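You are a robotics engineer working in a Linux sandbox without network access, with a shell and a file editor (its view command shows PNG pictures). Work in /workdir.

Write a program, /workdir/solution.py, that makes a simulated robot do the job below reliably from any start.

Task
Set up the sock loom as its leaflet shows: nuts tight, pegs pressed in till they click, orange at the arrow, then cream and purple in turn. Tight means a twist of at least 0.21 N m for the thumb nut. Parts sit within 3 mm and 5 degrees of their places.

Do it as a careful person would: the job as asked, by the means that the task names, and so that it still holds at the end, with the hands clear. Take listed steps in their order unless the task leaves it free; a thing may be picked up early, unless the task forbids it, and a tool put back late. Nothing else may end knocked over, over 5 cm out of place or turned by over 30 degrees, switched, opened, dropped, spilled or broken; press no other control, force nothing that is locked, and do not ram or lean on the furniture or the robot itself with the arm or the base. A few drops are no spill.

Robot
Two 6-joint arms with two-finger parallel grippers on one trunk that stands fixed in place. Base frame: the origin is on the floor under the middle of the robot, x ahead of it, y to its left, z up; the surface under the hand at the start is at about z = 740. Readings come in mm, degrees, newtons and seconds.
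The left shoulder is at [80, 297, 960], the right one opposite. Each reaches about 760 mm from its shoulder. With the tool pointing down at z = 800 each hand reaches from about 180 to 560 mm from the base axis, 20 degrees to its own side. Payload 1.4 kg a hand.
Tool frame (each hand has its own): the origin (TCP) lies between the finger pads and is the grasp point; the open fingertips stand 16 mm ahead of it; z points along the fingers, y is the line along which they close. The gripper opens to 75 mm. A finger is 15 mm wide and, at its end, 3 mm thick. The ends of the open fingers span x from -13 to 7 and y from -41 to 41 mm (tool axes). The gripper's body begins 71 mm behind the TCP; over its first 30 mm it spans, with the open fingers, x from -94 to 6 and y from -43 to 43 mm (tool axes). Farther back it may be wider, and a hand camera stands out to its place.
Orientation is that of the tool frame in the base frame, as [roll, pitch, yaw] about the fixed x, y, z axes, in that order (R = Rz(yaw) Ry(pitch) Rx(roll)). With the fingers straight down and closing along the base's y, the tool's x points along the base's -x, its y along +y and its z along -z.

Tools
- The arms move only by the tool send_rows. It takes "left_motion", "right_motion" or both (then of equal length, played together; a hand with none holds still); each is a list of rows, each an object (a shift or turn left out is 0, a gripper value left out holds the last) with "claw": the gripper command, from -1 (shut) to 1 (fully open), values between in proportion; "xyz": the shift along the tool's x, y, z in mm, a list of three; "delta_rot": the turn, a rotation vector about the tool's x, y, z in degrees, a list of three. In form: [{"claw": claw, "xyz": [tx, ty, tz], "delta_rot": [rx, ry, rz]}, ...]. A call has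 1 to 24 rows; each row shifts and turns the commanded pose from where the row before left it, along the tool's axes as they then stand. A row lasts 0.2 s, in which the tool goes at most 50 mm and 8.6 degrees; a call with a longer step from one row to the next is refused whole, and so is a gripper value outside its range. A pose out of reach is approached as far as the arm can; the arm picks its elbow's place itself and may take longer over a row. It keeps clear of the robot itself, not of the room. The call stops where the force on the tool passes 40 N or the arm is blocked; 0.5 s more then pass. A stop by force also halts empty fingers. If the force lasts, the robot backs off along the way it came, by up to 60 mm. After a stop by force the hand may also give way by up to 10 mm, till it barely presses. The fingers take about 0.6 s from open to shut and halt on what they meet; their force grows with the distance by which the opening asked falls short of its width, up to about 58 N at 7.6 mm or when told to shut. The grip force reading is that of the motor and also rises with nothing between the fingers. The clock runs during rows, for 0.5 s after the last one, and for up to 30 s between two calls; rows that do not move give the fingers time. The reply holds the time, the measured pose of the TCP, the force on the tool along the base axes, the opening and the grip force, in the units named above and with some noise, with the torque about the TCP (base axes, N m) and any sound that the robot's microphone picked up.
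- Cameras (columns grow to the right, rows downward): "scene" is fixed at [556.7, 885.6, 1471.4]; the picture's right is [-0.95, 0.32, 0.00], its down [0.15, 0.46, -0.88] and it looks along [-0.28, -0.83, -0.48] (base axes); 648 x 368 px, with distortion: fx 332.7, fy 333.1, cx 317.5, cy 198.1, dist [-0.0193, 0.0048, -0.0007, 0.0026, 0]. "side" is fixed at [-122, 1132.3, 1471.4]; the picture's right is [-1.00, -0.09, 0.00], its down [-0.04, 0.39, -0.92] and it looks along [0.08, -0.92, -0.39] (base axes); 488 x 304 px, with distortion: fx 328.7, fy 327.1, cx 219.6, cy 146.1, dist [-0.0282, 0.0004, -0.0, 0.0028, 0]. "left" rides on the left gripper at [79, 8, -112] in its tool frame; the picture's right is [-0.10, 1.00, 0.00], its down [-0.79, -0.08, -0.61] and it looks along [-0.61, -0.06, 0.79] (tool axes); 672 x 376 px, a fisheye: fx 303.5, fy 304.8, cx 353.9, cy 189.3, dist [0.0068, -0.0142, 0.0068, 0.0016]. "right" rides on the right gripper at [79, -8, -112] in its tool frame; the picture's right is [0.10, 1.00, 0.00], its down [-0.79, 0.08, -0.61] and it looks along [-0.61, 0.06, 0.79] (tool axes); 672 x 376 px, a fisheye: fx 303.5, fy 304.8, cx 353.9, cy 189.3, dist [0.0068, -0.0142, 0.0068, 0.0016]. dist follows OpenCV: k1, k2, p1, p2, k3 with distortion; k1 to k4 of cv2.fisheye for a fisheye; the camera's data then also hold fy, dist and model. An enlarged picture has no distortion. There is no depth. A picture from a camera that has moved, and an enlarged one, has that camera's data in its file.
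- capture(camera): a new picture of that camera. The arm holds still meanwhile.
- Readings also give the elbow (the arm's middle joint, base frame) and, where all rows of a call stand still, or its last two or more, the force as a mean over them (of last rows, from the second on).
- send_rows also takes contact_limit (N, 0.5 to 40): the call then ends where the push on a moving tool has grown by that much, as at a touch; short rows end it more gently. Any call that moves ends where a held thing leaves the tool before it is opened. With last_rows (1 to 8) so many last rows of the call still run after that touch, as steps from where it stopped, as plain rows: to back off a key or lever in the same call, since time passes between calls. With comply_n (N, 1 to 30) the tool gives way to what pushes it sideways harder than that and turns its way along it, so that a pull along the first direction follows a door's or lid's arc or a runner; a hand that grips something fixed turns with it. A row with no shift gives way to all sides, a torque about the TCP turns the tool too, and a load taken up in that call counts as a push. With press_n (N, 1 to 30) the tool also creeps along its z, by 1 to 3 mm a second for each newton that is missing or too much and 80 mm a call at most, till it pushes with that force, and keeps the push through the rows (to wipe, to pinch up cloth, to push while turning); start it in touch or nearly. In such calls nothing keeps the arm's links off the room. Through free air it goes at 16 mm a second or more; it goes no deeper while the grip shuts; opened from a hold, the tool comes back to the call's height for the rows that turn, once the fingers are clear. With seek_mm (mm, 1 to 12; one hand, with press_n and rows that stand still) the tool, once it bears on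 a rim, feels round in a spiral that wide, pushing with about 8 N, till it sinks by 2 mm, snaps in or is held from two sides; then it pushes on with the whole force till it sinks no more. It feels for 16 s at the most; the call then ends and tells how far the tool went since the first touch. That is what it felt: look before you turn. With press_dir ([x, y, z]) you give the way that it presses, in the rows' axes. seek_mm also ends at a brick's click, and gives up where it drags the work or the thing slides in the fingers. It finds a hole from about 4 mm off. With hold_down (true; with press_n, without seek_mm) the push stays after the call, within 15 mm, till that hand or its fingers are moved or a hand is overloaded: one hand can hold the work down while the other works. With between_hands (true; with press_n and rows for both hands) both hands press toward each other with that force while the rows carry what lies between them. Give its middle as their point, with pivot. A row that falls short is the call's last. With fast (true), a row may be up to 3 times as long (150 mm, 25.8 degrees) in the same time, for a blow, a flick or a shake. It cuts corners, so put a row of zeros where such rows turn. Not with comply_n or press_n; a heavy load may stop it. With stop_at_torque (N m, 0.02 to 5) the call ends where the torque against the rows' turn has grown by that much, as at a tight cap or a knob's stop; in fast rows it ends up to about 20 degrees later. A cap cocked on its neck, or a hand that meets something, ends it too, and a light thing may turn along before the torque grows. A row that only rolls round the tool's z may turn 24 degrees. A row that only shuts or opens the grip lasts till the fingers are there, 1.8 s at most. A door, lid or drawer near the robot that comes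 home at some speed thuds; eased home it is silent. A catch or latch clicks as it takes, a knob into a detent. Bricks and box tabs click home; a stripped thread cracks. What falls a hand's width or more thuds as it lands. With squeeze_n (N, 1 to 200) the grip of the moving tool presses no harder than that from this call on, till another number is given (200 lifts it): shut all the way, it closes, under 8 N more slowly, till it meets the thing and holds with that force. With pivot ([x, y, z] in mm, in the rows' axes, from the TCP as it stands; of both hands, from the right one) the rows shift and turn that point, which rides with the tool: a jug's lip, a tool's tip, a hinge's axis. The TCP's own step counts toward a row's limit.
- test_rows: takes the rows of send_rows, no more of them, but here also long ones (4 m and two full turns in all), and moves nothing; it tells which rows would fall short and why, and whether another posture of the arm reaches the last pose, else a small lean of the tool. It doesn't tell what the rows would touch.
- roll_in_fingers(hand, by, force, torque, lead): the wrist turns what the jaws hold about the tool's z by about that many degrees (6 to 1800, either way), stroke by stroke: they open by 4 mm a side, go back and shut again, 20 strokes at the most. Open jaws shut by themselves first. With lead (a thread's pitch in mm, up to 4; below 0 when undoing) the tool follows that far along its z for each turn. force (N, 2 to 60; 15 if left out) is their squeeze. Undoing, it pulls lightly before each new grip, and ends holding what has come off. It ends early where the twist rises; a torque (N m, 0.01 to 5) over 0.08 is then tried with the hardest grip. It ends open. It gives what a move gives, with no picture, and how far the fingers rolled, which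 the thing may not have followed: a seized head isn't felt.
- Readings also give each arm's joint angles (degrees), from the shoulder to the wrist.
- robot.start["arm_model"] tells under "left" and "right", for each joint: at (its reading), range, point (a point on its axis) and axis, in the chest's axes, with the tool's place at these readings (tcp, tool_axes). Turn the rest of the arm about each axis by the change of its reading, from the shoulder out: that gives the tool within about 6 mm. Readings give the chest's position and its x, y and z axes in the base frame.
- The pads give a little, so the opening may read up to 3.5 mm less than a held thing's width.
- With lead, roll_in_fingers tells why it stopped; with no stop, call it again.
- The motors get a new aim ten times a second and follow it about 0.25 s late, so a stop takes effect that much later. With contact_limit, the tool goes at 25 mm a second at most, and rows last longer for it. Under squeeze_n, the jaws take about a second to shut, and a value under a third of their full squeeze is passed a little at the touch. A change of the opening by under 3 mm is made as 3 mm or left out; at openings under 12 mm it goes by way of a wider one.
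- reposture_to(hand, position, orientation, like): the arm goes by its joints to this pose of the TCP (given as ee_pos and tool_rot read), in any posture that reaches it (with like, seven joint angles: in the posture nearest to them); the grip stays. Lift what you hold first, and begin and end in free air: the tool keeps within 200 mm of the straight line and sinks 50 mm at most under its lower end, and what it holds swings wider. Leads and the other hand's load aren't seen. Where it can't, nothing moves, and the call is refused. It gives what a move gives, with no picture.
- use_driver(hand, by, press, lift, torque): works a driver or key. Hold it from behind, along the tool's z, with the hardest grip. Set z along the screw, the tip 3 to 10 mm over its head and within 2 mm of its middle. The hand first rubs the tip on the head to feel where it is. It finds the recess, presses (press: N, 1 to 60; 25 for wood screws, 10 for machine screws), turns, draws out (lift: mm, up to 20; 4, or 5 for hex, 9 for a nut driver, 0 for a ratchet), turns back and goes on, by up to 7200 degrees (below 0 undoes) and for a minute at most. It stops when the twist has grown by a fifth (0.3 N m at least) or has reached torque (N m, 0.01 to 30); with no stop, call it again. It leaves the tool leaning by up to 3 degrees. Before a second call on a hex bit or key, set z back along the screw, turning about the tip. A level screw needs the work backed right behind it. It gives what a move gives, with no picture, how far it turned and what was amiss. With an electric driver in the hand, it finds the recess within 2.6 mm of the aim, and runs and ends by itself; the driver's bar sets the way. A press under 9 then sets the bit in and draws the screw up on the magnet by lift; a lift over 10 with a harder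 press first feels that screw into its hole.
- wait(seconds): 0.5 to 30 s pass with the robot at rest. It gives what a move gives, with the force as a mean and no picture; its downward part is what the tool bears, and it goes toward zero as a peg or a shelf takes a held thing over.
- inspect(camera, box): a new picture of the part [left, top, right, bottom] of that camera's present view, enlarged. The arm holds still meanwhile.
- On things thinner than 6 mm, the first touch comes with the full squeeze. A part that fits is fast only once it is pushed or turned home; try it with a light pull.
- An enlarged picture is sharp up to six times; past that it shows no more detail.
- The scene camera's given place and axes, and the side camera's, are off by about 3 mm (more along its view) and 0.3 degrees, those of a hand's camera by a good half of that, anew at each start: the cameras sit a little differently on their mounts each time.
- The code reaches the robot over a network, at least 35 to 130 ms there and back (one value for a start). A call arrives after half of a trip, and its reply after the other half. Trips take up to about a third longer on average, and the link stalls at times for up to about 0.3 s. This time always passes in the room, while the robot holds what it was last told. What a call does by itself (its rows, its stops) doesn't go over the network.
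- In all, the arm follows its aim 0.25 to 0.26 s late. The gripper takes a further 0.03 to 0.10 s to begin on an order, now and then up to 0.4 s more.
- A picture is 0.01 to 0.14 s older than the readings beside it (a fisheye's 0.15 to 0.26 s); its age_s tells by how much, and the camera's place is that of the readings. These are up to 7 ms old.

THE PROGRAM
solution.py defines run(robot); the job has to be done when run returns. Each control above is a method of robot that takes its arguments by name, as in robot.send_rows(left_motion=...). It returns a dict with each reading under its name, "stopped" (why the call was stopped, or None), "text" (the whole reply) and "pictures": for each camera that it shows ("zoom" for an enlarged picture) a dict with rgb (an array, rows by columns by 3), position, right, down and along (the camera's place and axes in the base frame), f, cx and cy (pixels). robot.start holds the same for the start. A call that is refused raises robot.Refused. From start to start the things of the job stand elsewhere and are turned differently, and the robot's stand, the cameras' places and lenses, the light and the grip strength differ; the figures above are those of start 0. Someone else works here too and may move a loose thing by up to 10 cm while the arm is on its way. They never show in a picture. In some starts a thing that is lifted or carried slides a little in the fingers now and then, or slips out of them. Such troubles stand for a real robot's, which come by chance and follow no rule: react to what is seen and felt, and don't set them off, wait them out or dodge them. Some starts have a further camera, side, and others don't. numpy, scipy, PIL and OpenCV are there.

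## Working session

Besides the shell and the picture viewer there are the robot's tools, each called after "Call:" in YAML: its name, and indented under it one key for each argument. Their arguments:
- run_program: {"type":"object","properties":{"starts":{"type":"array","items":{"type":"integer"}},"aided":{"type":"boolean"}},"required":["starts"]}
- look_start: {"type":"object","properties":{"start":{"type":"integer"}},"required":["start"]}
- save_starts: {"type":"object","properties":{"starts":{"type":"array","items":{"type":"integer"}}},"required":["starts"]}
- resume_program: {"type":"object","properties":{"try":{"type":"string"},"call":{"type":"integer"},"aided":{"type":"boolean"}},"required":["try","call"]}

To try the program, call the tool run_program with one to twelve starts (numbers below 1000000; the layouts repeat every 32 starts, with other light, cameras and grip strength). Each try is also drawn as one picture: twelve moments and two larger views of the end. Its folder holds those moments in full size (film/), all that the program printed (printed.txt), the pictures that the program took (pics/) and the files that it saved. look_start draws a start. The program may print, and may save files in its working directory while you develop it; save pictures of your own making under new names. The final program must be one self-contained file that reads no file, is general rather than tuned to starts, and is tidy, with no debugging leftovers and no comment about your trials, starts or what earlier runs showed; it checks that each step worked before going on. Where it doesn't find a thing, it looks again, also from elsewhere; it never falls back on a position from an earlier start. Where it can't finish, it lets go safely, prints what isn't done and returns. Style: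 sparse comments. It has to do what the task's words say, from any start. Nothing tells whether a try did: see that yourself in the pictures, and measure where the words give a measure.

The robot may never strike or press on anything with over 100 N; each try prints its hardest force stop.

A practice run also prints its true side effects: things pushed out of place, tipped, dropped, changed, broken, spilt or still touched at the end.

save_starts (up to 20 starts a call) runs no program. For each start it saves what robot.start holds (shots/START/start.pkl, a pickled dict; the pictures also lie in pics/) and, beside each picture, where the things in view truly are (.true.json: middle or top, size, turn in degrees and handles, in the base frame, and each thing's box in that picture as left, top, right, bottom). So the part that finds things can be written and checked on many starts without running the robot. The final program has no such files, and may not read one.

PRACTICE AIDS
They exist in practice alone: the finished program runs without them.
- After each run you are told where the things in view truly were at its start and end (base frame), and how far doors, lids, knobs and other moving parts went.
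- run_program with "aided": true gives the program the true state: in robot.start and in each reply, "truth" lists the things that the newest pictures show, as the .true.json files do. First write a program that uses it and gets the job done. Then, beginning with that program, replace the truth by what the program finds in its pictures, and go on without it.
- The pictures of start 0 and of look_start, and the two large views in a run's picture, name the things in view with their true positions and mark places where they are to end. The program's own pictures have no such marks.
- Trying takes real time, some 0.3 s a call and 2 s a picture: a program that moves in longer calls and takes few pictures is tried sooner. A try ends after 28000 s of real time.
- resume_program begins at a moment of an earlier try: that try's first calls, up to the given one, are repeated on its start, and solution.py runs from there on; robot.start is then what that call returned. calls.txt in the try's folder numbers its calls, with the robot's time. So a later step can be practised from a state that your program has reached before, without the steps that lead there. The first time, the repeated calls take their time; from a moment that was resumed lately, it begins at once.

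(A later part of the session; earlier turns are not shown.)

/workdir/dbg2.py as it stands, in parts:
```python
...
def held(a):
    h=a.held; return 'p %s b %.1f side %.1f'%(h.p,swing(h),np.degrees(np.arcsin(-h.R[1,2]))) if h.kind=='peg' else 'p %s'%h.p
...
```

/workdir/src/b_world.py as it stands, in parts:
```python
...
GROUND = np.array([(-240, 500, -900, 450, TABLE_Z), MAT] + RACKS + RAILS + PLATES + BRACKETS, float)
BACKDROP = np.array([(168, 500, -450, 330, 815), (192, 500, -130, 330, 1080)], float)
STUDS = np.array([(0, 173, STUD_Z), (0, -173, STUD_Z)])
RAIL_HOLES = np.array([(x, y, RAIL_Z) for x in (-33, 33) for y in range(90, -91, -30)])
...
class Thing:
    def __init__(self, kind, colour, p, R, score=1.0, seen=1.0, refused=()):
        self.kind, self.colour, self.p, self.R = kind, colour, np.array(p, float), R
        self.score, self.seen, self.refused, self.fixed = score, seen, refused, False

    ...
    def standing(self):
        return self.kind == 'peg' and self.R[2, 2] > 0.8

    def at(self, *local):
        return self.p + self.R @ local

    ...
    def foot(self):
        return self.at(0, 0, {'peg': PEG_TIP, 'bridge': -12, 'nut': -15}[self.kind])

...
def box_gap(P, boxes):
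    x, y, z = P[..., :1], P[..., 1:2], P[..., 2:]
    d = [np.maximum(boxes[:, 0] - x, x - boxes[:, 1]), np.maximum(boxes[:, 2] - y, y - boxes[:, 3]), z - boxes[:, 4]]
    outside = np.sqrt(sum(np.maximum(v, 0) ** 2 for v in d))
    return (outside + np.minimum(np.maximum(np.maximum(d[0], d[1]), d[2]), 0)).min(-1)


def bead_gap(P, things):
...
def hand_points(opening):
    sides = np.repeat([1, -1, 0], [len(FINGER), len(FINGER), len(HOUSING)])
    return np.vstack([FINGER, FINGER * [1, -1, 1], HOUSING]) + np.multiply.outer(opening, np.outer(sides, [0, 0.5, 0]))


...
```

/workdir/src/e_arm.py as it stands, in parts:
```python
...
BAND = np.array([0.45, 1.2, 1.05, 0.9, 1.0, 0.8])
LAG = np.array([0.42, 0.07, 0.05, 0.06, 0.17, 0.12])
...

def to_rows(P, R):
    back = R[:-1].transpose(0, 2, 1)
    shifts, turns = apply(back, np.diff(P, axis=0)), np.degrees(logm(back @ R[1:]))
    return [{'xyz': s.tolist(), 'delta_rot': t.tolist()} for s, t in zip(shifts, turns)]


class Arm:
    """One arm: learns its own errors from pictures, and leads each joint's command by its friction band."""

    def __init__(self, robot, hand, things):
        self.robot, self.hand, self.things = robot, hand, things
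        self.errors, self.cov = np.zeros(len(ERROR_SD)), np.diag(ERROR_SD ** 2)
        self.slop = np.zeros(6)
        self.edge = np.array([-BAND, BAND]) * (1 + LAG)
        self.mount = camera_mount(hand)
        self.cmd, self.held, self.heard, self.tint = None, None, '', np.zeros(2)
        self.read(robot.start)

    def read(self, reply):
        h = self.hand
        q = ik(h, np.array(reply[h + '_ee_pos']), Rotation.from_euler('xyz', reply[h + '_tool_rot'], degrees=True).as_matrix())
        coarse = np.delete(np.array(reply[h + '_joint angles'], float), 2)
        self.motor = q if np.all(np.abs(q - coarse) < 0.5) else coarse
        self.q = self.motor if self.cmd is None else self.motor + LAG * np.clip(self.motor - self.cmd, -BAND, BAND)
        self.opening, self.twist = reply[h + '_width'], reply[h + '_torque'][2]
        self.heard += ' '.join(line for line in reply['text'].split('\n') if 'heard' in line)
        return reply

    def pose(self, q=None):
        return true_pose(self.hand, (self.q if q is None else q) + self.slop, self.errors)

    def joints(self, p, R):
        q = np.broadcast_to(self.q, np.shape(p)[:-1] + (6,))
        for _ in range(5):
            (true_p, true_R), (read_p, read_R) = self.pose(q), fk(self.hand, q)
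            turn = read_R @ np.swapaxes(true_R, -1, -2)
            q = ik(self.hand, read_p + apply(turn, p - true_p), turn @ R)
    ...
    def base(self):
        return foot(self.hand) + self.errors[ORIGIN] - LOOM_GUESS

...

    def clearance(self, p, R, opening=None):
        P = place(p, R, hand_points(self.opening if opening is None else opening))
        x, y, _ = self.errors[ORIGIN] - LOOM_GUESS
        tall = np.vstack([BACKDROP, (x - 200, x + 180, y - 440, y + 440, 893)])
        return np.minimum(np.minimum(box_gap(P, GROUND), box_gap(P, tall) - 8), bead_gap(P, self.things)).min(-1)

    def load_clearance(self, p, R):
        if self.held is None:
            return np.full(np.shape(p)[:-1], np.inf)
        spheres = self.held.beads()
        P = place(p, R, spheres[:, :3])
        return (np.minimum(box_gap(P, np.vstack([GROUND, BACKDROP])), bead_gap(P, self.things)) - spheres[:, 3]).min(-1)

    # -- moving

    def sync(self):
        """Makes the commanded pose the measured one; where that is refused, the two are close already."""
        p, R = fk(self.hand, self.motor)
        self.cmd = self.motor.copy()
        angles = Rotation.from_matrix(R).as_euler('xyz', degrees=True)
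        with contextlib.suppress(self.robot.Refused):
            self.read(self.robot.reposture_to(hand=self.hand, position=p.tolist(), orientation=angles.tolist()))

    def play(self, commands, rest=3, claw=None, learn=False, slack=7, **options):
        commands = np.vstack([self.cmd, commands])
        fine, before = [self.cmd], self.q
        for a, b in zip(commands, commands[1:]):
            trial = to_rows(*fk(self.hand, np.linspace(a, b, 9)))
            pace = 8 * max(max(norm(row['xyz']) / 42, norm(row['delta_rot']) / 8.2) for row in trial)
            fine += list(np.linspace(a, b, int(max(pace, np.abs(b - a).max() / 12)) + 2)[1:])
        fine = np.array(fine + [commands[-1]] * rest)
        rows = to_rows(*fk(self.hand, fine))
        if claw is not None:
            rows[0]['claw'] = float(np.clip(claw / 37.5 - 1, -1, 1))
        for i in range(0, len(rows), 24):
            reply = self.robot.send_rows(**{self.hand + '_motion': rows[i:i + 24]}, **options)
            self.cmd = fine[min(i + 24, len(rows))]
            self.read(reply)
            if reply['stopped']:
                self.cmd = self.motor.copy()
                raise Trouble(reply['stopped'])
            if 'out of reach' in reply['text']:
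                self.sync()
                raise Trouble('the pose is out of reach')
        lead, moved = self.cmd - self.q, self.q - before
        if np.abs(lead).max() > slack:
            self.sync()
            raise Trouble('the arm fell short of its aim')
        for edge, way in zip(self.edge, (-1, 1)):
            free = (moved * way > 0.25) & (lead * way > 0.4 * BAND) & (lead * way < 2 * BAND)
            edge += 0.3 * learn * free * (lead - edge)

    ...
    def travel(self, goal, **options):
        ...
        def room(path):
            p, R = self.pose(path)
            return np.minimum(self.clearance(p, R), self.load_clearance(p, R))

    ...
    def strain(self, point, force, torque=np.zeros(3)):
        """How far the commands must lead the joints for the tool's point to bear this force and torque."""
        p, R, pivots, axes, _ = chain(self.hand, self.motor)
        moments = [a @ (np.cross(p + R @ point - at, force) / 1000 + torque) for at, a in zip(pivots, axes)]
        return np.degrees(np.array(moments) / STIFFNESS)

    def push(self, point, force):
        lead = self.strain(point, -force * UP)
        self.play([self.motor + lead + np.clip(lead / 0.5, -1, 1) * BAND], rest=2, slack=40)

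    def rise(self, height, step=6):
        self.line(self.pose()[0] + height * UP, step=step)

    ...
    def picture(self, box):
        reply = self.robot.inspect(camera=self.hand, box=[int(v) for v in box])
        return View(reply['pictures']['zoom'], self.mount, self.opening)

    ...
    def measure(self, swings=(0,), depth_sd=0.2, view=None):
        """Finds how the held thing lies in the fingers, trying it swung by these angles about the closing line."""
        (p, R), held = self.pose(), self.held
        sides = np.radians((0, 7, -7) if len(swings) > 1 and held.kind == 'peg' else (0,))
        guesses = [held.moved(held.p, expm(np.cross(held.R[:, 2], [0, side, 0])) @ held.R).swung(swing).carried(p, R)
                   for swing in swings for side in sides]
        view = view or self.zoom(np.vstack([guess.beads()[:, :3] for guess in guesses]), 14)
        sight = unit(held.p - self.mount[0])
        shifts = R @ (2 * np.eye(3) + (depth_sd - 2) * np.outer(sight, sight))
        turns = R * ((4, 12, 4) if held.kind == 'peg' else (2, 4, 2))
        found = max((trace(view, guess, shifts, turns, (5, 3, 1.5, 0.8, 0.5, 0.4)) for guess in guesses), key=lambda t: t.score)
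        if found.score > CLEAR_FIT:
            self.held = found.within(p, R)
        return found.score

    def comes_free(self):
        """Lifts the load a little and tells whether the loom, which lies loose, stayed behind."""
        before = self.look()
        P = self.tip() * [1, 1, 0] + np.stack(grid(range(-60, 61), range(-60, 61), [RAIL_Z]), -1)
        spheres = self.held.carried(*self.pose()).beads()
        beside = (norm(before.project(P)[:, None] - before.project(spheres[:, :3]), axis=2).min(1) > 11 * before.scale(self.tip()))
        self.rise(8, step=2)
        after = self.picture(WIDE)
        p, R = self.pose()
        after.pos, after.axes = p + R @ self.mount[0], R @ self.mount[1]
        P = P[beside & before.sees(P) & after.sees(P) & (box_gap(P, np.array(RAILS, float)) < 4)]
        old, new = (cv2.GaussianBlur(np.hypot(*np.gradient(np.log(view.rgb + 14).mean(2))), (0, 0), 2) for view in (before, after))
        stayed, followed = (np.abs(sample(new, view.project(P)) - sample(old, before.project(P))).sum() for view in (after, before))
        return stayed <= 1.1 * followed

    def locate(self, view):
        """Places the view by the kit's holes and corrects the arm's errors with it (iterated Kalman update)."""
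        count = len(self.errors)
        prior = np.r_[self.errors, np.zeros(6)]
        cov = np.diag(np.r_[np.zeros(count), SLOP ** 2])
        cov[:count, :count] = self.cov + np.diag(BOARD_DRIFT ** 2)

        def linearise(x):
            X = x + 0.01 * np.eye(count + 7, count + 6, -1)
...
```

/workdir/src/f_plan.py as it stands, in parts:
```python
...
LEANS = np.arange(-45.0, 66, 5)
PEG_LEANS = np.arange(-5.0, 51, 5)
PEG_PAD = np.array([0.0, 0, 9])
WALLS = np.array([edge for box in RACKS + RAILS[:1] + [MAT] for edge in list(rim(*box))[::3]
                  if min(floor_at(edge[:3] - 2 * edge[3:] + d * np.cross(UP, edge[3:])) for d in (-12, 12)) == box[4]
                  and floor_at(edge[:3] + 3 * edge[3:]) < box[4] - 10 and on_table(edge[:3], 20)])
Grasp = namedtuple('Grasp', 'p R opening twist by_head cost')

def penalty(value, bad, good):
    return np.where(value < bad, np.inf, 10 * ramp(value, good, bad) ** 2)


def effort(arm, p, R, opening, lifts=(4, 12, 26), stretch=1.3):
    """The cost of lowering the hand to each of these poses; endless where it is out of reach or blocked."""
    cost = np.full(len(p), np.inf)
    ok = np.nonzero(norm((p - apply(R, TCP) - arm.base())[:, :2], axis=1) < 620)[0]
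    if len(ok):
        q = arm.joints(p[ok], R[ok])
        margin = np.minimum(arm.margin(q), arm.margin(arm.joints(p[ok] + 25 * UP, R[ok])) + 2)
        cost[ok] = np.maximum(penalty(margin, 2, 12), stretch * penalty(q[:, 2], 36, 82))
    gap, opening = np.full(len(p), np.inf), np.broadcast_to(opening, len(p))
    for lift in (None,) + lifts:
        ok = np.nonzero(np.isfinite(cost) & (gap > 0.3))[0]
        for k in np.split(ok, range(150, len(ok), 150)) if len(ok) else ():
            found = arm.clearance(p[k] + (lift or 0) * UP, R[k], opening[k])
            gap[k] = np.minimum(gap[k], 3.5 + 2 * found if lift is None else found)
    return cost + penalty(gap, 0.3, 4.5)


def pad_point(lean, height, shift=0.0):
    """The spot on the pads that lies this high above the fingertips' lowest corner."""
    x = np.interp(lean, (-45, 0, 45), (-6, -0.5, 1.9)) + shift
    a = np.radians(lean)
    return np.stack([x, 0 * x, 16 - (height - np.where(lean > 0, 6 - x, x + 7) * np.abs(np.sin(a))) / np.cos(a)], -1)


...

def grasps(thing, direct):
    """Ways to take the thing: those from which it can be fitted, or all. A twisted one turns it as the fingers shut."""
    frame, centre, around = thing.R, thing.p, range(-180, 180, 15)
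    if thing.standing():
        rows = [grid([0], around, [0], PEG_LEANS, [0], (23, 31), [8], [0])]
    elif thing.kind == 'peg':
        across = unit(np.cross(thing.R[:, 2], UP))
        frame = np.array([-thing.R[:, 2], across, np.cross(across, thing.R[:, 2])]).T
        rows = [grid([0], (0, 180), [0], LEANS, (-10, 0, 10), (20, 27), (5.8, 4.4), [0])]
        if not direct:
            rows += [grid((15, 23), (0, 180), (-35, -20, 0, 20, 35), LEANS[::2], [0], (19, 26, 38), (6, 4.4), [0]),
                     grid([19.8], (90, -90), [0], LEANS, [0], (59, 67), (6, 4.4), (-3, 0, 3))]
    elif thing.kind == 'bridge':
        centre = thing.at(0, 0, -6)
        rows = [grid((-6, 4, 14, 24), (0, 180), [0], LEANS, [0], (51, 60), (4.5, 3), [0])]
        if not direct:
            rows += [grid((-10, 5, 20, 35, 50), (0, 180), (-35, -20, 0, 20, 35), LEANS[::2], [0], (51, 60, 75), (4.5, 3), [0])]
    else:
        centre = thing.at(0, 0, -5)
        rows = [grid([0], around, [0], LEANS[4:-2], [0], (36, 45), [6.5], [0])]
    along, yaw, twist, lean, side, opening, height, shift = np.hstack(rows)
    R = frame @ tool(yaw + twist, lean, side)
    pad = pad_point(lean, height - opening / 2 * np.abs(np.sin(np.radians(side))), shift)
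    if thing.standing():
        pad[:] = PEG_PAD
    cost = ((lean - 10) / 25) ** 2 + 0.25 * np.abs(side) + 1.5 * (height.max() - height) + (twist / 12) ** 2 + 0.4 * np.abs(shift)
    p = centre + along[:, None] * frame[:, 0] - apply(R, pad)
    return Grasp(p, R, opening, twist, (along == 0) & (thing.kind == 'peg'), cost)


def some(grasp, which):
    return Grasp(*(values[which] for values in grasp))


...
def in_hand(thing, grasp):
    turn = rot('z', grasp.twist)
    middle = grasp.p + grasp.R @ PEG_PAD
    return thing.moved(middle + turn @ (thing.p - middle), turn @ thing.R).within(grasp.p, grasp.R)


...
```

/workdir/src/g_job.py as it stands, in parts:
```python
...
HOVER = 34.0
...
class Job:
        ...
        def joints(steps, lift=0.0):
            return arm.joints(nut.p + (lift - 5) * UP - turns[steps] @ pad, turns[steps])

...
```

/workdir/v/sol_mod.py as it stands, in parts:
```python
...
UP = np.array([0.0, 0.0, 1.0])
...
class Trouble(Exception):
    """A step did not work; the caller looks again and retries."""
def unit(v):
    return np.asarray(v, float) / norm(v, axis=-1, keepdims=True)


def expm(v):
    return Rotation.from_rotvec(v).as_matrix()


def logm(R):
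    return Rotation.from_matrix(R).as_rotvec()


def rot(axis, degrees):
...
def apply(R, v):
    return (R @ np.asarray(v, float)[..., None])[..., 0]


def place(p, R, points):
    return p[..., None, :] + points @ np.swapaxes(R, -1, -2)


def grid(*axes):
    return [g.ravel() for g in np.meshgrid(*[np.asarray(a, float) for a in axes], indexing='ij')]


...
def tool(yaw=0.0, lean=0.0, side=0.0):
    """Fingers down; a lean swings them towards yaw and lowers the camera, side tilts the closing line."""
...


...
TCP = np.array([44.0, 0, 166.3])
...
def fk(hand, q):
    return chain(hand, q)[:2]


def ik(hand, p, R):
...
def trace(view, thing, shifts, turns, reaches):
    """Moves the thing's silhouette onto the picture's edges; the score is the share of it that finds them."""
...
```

```bash
cd /workdir && cp -r src old/src_ctx9a && python3 - <<'EOF'
import re
def sub(f,a,b,n=1):
    s=open(f).read(); assert s.count(a)>=1,(f,a); assert n!=1 or s.count(a)==1,(f,a,s.count(a)); open(f,'w').write(s.replace(a,b))
W='src/b_world.py'; E='src/e_arm.py'; F='src/f_plan.py'
sub(W,"STUDS = np.array(","TRUNK = np.array([(-100, 160, -420, 420, 850)], float)  # the robot's plate, in the base frame\nSTUDS = np.array(")
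sub(W,"self.score, self.seen, self.refused, self.fixed = score, seen, refused, False","self.score, self.seen, self.refused = score, seen, refused\n        self.fixed, self.trust = False, 1")
s=open(E).read()
a=s.index("def to_rows"); b=s.index("class Arm")
s=s[:a]+'''def to_rows(p, R, goals):
    """Rows through the goal poses, and where they end; the robot rounds rows, so each makes up for the one before."""
    rows = []
    for goal_p, goal_R in zip(*goals):
        shift, turn = np.round((goal_p - p) @ R, 1), np.round(np.degrees(logm(R.T @ goal_R)), 2)
        p, R = p + R @ shift, R @ expm(np.radians(turn))
        rows.append({'xyz': shift.tolist(), 'delta_rot': turn.tolist()})
    return rows, (p, R)


'''+s[b:]
a=s.index("        self.cmd, self.held, self.heard"); b=s.index("    def pose(")
s=s[:a]+'''        self.cmd, self.held, self.heard, self.tint = None, None, '', np.zeros(2)
        self.daring = 0.0
        self.read(robot.start, True)

    def listen(self, reply):
        self.heard += ' '.join(line for line in reply['text'].split('\\n') if 'heard' in line)
        return reply

    def read(self, reply, halted=False):
        h = self.hand
        q = ik(h, np.array(reply[h + '_ee_pos']), Rotation.from_euler('xyz', reply[h + '_tool_rot'], degrees=True).as_matrix())
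        coarse = np.delete(np.array(reply[h + '_joint angles'], float), 2)
        self.motor = q if np.all(np.abs(q - coarse) < 0.5) else coarse
        if halted:
            self.cmd, self.aim = self.motor, fk(h, self.motor)
        self.q = self.motor + LAG * np.clip(self.motor - self.cmd, -BAND, BAND)
        self.opening, self.twist = reply[h + '_width'], reply[h + '_torque'][2]
        self.listen(reply)

'''+s[b:]
a=s.index("    def clearance("); b=s.index("    def load_clearance")
s=s[:a]+'''    def clearance(self, p, R, opening=None):
        P = place(p, R, hand_points(self.opening if opening is None else opening))
        trunk = box_gap(P - self.base() + foot(self.hand), TRUNK)
        return np.min([box_gap(P, GROUND), box_gap(P, BACKDROP) - 8, trunk - 4, bead_gap(P, self.things)], 0).min(-1)

    def leeway(self, q, opening):
        """How far the hand, as the joints read it, is from where the robot shuns its own plate."""
        p, R = fk(self.hand, q)
        gap, near = np.full(len(q), 40.0), p[:, 0] < 350
        P = place(p[near], R[near], hand_points(np.broadcast_to(opening, len(q))[near]))
        gap[near] = box_gap(P, TRUNK + [0, 9, -12, 12, 12]).min(-1)
        return gap

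'''+s[b:]
a=s.index("    def sync("); b=s.index("        lead, moved = self.cmd - self.q")
s=s[:a]+'''    def sync(self):
        """Makes the commanded pose the measured one, unless the robot refuses that."""
        p, R = fk(self.hand, self.motor)
        angles = Rotation.from_matrix(R).as_euler('xyz', degrees=True)
        with contextlib.suppress(self.robot.Refused):
            reply = self.robot.reposture_to(hand=self.hand, position=p.tolist(), orientation=angles.tolist())
            self.cmd, self.aim = self.motor, (p, R)
            self.read(reply)

    def play(self, commands, rest=3, claw=None, learn=False, slack=7, **options):
        commands = np.vstack([self.cmd, commands])
        fine, before = [], self.q
        for a, b in zip(commands, commands[1:]):
            P, R = fk(self.hand, np.linspace(a, b, 9))
            shift, turn = norm(np.diff(P, axis=0), axis=1), np.degrees(norm(logm(R[1:] @ R[:-1].transpose(0, 2, 1)), axis=1))
            pace = max(8 * shift.max() / (30 if self.held else 42), turn.max(), np.abs(b - a).max() / 12)
            fine += list(np.linspace(a, b, int(pace) + 2)[1:])
        fine = np.array(fine + [commands[-1]] * rest)
        for part in np.split(fine, range(24, len(fine), 24)):
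            rows, aim = to_rows(*self.aim, fk(self.hand, part))
            if claw is not None:
                rows[0]['claw'], claw = float(np.clip(claw / 37.5 - 1, -1, 1)), None
            reply = self.robot.send_rows(**{self.hand + '_motion': rows}, **options)
            self.cmd, self.aim = part[-1], aim
            self.read(reply, bool(reply['stopped']))
            if reply['stopped'] or 'out of reach' in reply['text']:
                self.sync()
                raise Trouble(reply['stopped'] or 'the pose is out of reach')
'''+s[b:]
s=s.replace("            return np.minimum(self.clearance(p, R), self.load_clearance(p, R))","            return np.min([self.clearance(p, R), self.load_clearance(p, R), self.leeway(path, self.opening) + 6], 0)")
a=s.index("    def push("); b=s.index("    def rise(")
s=s[:a]+'''    def push(self, point, force, sway=0.0):
        """Presses the tool's point down, if asked with a torque that goes once round to rock what it holds."""
        def with_friction(lead):
            return lead + np.clip(lead / 0.5, -1, 1) * BAND

        torques = rot('z', np.arange(0, 361, 45)) @ [sway, 0, 0] if sway else []
        rocking = [with_friction(self.strain(point, np.zeros(3), torque)) for torque in torques] + [np.zeros(6)]
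        self.play(self.motor + with_friction(self.strain(point, -force * UP)) + rocking, rest=2, slack=40)

'''+s[b:]
s=s.replace("        reply = self.robot.inspect(camera=self.hand, box=[int(v) for v in box])","        reply = self.listen(self.robot.inspect(camera=self.hand, box=[int(v) for v in box]))")
s=s.replace('''        found = max((trace(view, guess, shifts, turns, (5, 3, 1.5, 0.8, 0.5, 0.4)) for guess in guesses), key=lambda t: t.score)
''','''        fits = [trace(view, guess, shifts, turns, (5, 3, 1.5, 0.8, 0.5, 0.4)) for guess in guesses]
        found = max(fits, key=lambda t: t.score - 0.1 * norm(t.R[:, 2] - R @ held.R[:, 2]))
''')
a=s.index("    def comes_free("); b=s.index("    def locate(")
s=s[:a]+s[b:]
open(E,'w').write(s)

sub(F,"Grasp = namedtuple('Grasp', 'p R opening twist by_head cost')","Grasp = namedtuple('Grasp', 'p R flush opening width by_head cost')")
sub(F,"PEG_PAD = np.array([0.0, 0, 9])\n","PEG_PAD = np.array([0.0, 0, 9])\nHOVER, HOVER_OPENING = 34.0, 48.0\n")
s=open(F).read()
a=s.index("    cost = np.full(len(p), np.inf)\n    ok = np.nonzero(norm((p - apply"); b=s.index("def pad_point")
s=s[:a]+'''    cost, gap, opening = np.full(len(p), np.inf), np.full(len(p), np.inf), np.broadcast_to(opening, len(p))
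    ok = np.nonzero(norm((p - apply(R, TCP) - arm.base())[:, :2], axis=1) < 620)[0]
    if len(ok):
        q, high = arm.joints(p[ok], R[ok]), arm.joints(p[ok] + HOVER * UP, R[ok])
        margin = np.minimum(arm.margin(q), arm.margin(high) + 3)
        cost[ok] = np.maximum(penalty(margin, 2, 12), stretch * penalty(q[:, 2] + 2 * arm.daring, 36, 82))
        ok, q, high = (v[np.isfinite(cost[ok])] for v in (ok, q, high))
        gap[ok] = np.minimum(arm.leeway(q, opening[ok]), arm.leeway(high, np.maximum(opening[ok], HOVER_OPENING)))
    for lift in (None,) + lifts:
        ok = np.nonzero(np.isfinite(cost) & (gap > 0.3))[0]
        for k in np.split(ok, range(150, len(ok), 150)) if len(ok) else ():
            found = arm.clearance(p[k] + (lift or 0) * UP, R[k], opening[k]) + arm.daring
            gap[k] = np.minimum(gap[k], 3.5 + 2 * found if lift is None else found)
    return cost + penalty(gap, 0.3, 4.5)


'''+s[b:]
a=s.index("def grasps("); b=s.index("def some(")
s=s[:a]+'''def grasps(thing, direct):
    """Ways to take the thing: those from which it can be fitted, or all. It turns flush with the pads as they shut."""
    frame, centre, around, twists = thing.R, thing.p, range(-180, 180, 15), (-35, -20, 0, 20, 35)
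    if thing.standing():
        rows = [grid([0], around, [0], PEG_LEANS, [0], (23, 31), [8], [0], [13.3])]
    elif thing.kind == 'peg':
        across = unit(np.cross(thing.R[:, 2], UP))
        frame = np.array([-thing.R[:, 2], across, np.cross(across, thing.R[:, 2])]).T
        rows = [grid([0], (0, 180), [0], LEANS, (-10, 0, 10), (20, 27), (5.8, 4.4), [0], [13.3])]
        if not direct:
            rows += [grid([along], [yaw], twists, LEANS[1::2], (-18, 0, 18), (19, 26, 38), (6, 4.4), [0], [10.5])
                     for along, yaw in ((16, 0), (21, 180))]
            rows += [grid([19.8], (90, -90), [0], LEANS, [0], (59, 67), (6, 4.4), (-3, 0, 3), [51.2])]
    elif thing.kind == 'bridge':
        centre = thing.at(0, 0, -6)
        rows = [grid((-6, 4, 14, 24), (0, 180), [0], LEANS, [0], (51, 60), (4.5, 3), [0], [42.6])]
        if not direct:
            rows += [grid((-10, 5, 20, 35, 50), (0, 180), twists, LEANS[1::2], [0], (51, 60, 75), (4.5, 3), [0], [42.6]),
                     grid((-10, 20, 50), (0, 180), twists, LEANS[1::2], (-9, 9), (51, 60, 72), (7, 5.5), [0], [42.6])]
    else:
        centre = thing.at(0, 0, -5)
        rows = [grid([0], around, [0], LEANS[4:-2], [0], (36, 45), [6.5], [0], [26.8])]
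    along, yaw, twist, lean, side, opening, height, shift, width = np.hstack(rows)
    R, flush = frame @ tool(yaw + twist, lean, side), frame @ tool(yaw, lean, side * (thing.kind == 'peg'))
    pad = pad_point(lean, height - opening / 2 * np.abs(np.sin(np.radians(side))), shift)
    if thing.standing():
        pad[:] = PEG_PAD
    cost = ((lean - 10) / 25) ** 2 + 0.25 * np.abs(side) + 1.5 * (np.minimum(height.max(), 6) - height).clip(0) + (twist / 12) ** 2
    p = centre + along[:, None] * frame[:, 0] - apply(R, pad)
    return Grasp(p, R, flush, opening, width, width == 13.3, cost + 0.4 * np.abs(shift))


'''+s[b:]
s=s.replace("    turn = rot('z', grasp.twist)\n","    turn = grasp.R @ grasp.flush.T\n")
open(F,'w').write(s)
EOF
grep -n "twist\|HOVER" src/g_job.py | head -20
```

```text
7:HOVER = 34.0
11:TIGHT = 0.38  # N m over the free-running twist, with a margin for the joints' friction
218:            arm.travel(arm.joints(grasp.p + HOVER * UP, grasp.R))
253:        self.arm.rise(HOVER)
400:        def hand(height, aside=np.zeros(3), twist=0.0):
401:            R = rot('z', twist) @ pose @ arm.held.R.T
421:            for twist in (0, 2, -2, 3.5, -3.5, 5, -5):
422:                arm.line(*hand(-19, twist=twist), step=2.5)
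462:                twist = arm.twist - (np.percentile(readings, 40) if len(readings) > 4 else 0.15)
463:                if twist > TIGHT and strained:
468:                if twist > 0.12 and not strained:
470:                strained = 6 if twist > 0.12 else max(strained - 1, 0)
471:                readings += [arm.twist] * (not strained)
```

```bash
cd /workdir && wc -l src/*.py && cat build.sh
```

```text
  145 src/a_kin.py
  153 src/b_world.py
  174 src/c_view.py
  219 src/d_find.py
  350 src/e_arm.py
  218 src/f_plan.py
  570 src/g_job.py
 1829 total
#!/bin/sh
cd /workdir; cat src/*.py "$@" > solution.py; python3 -m py_compile solution.py
```

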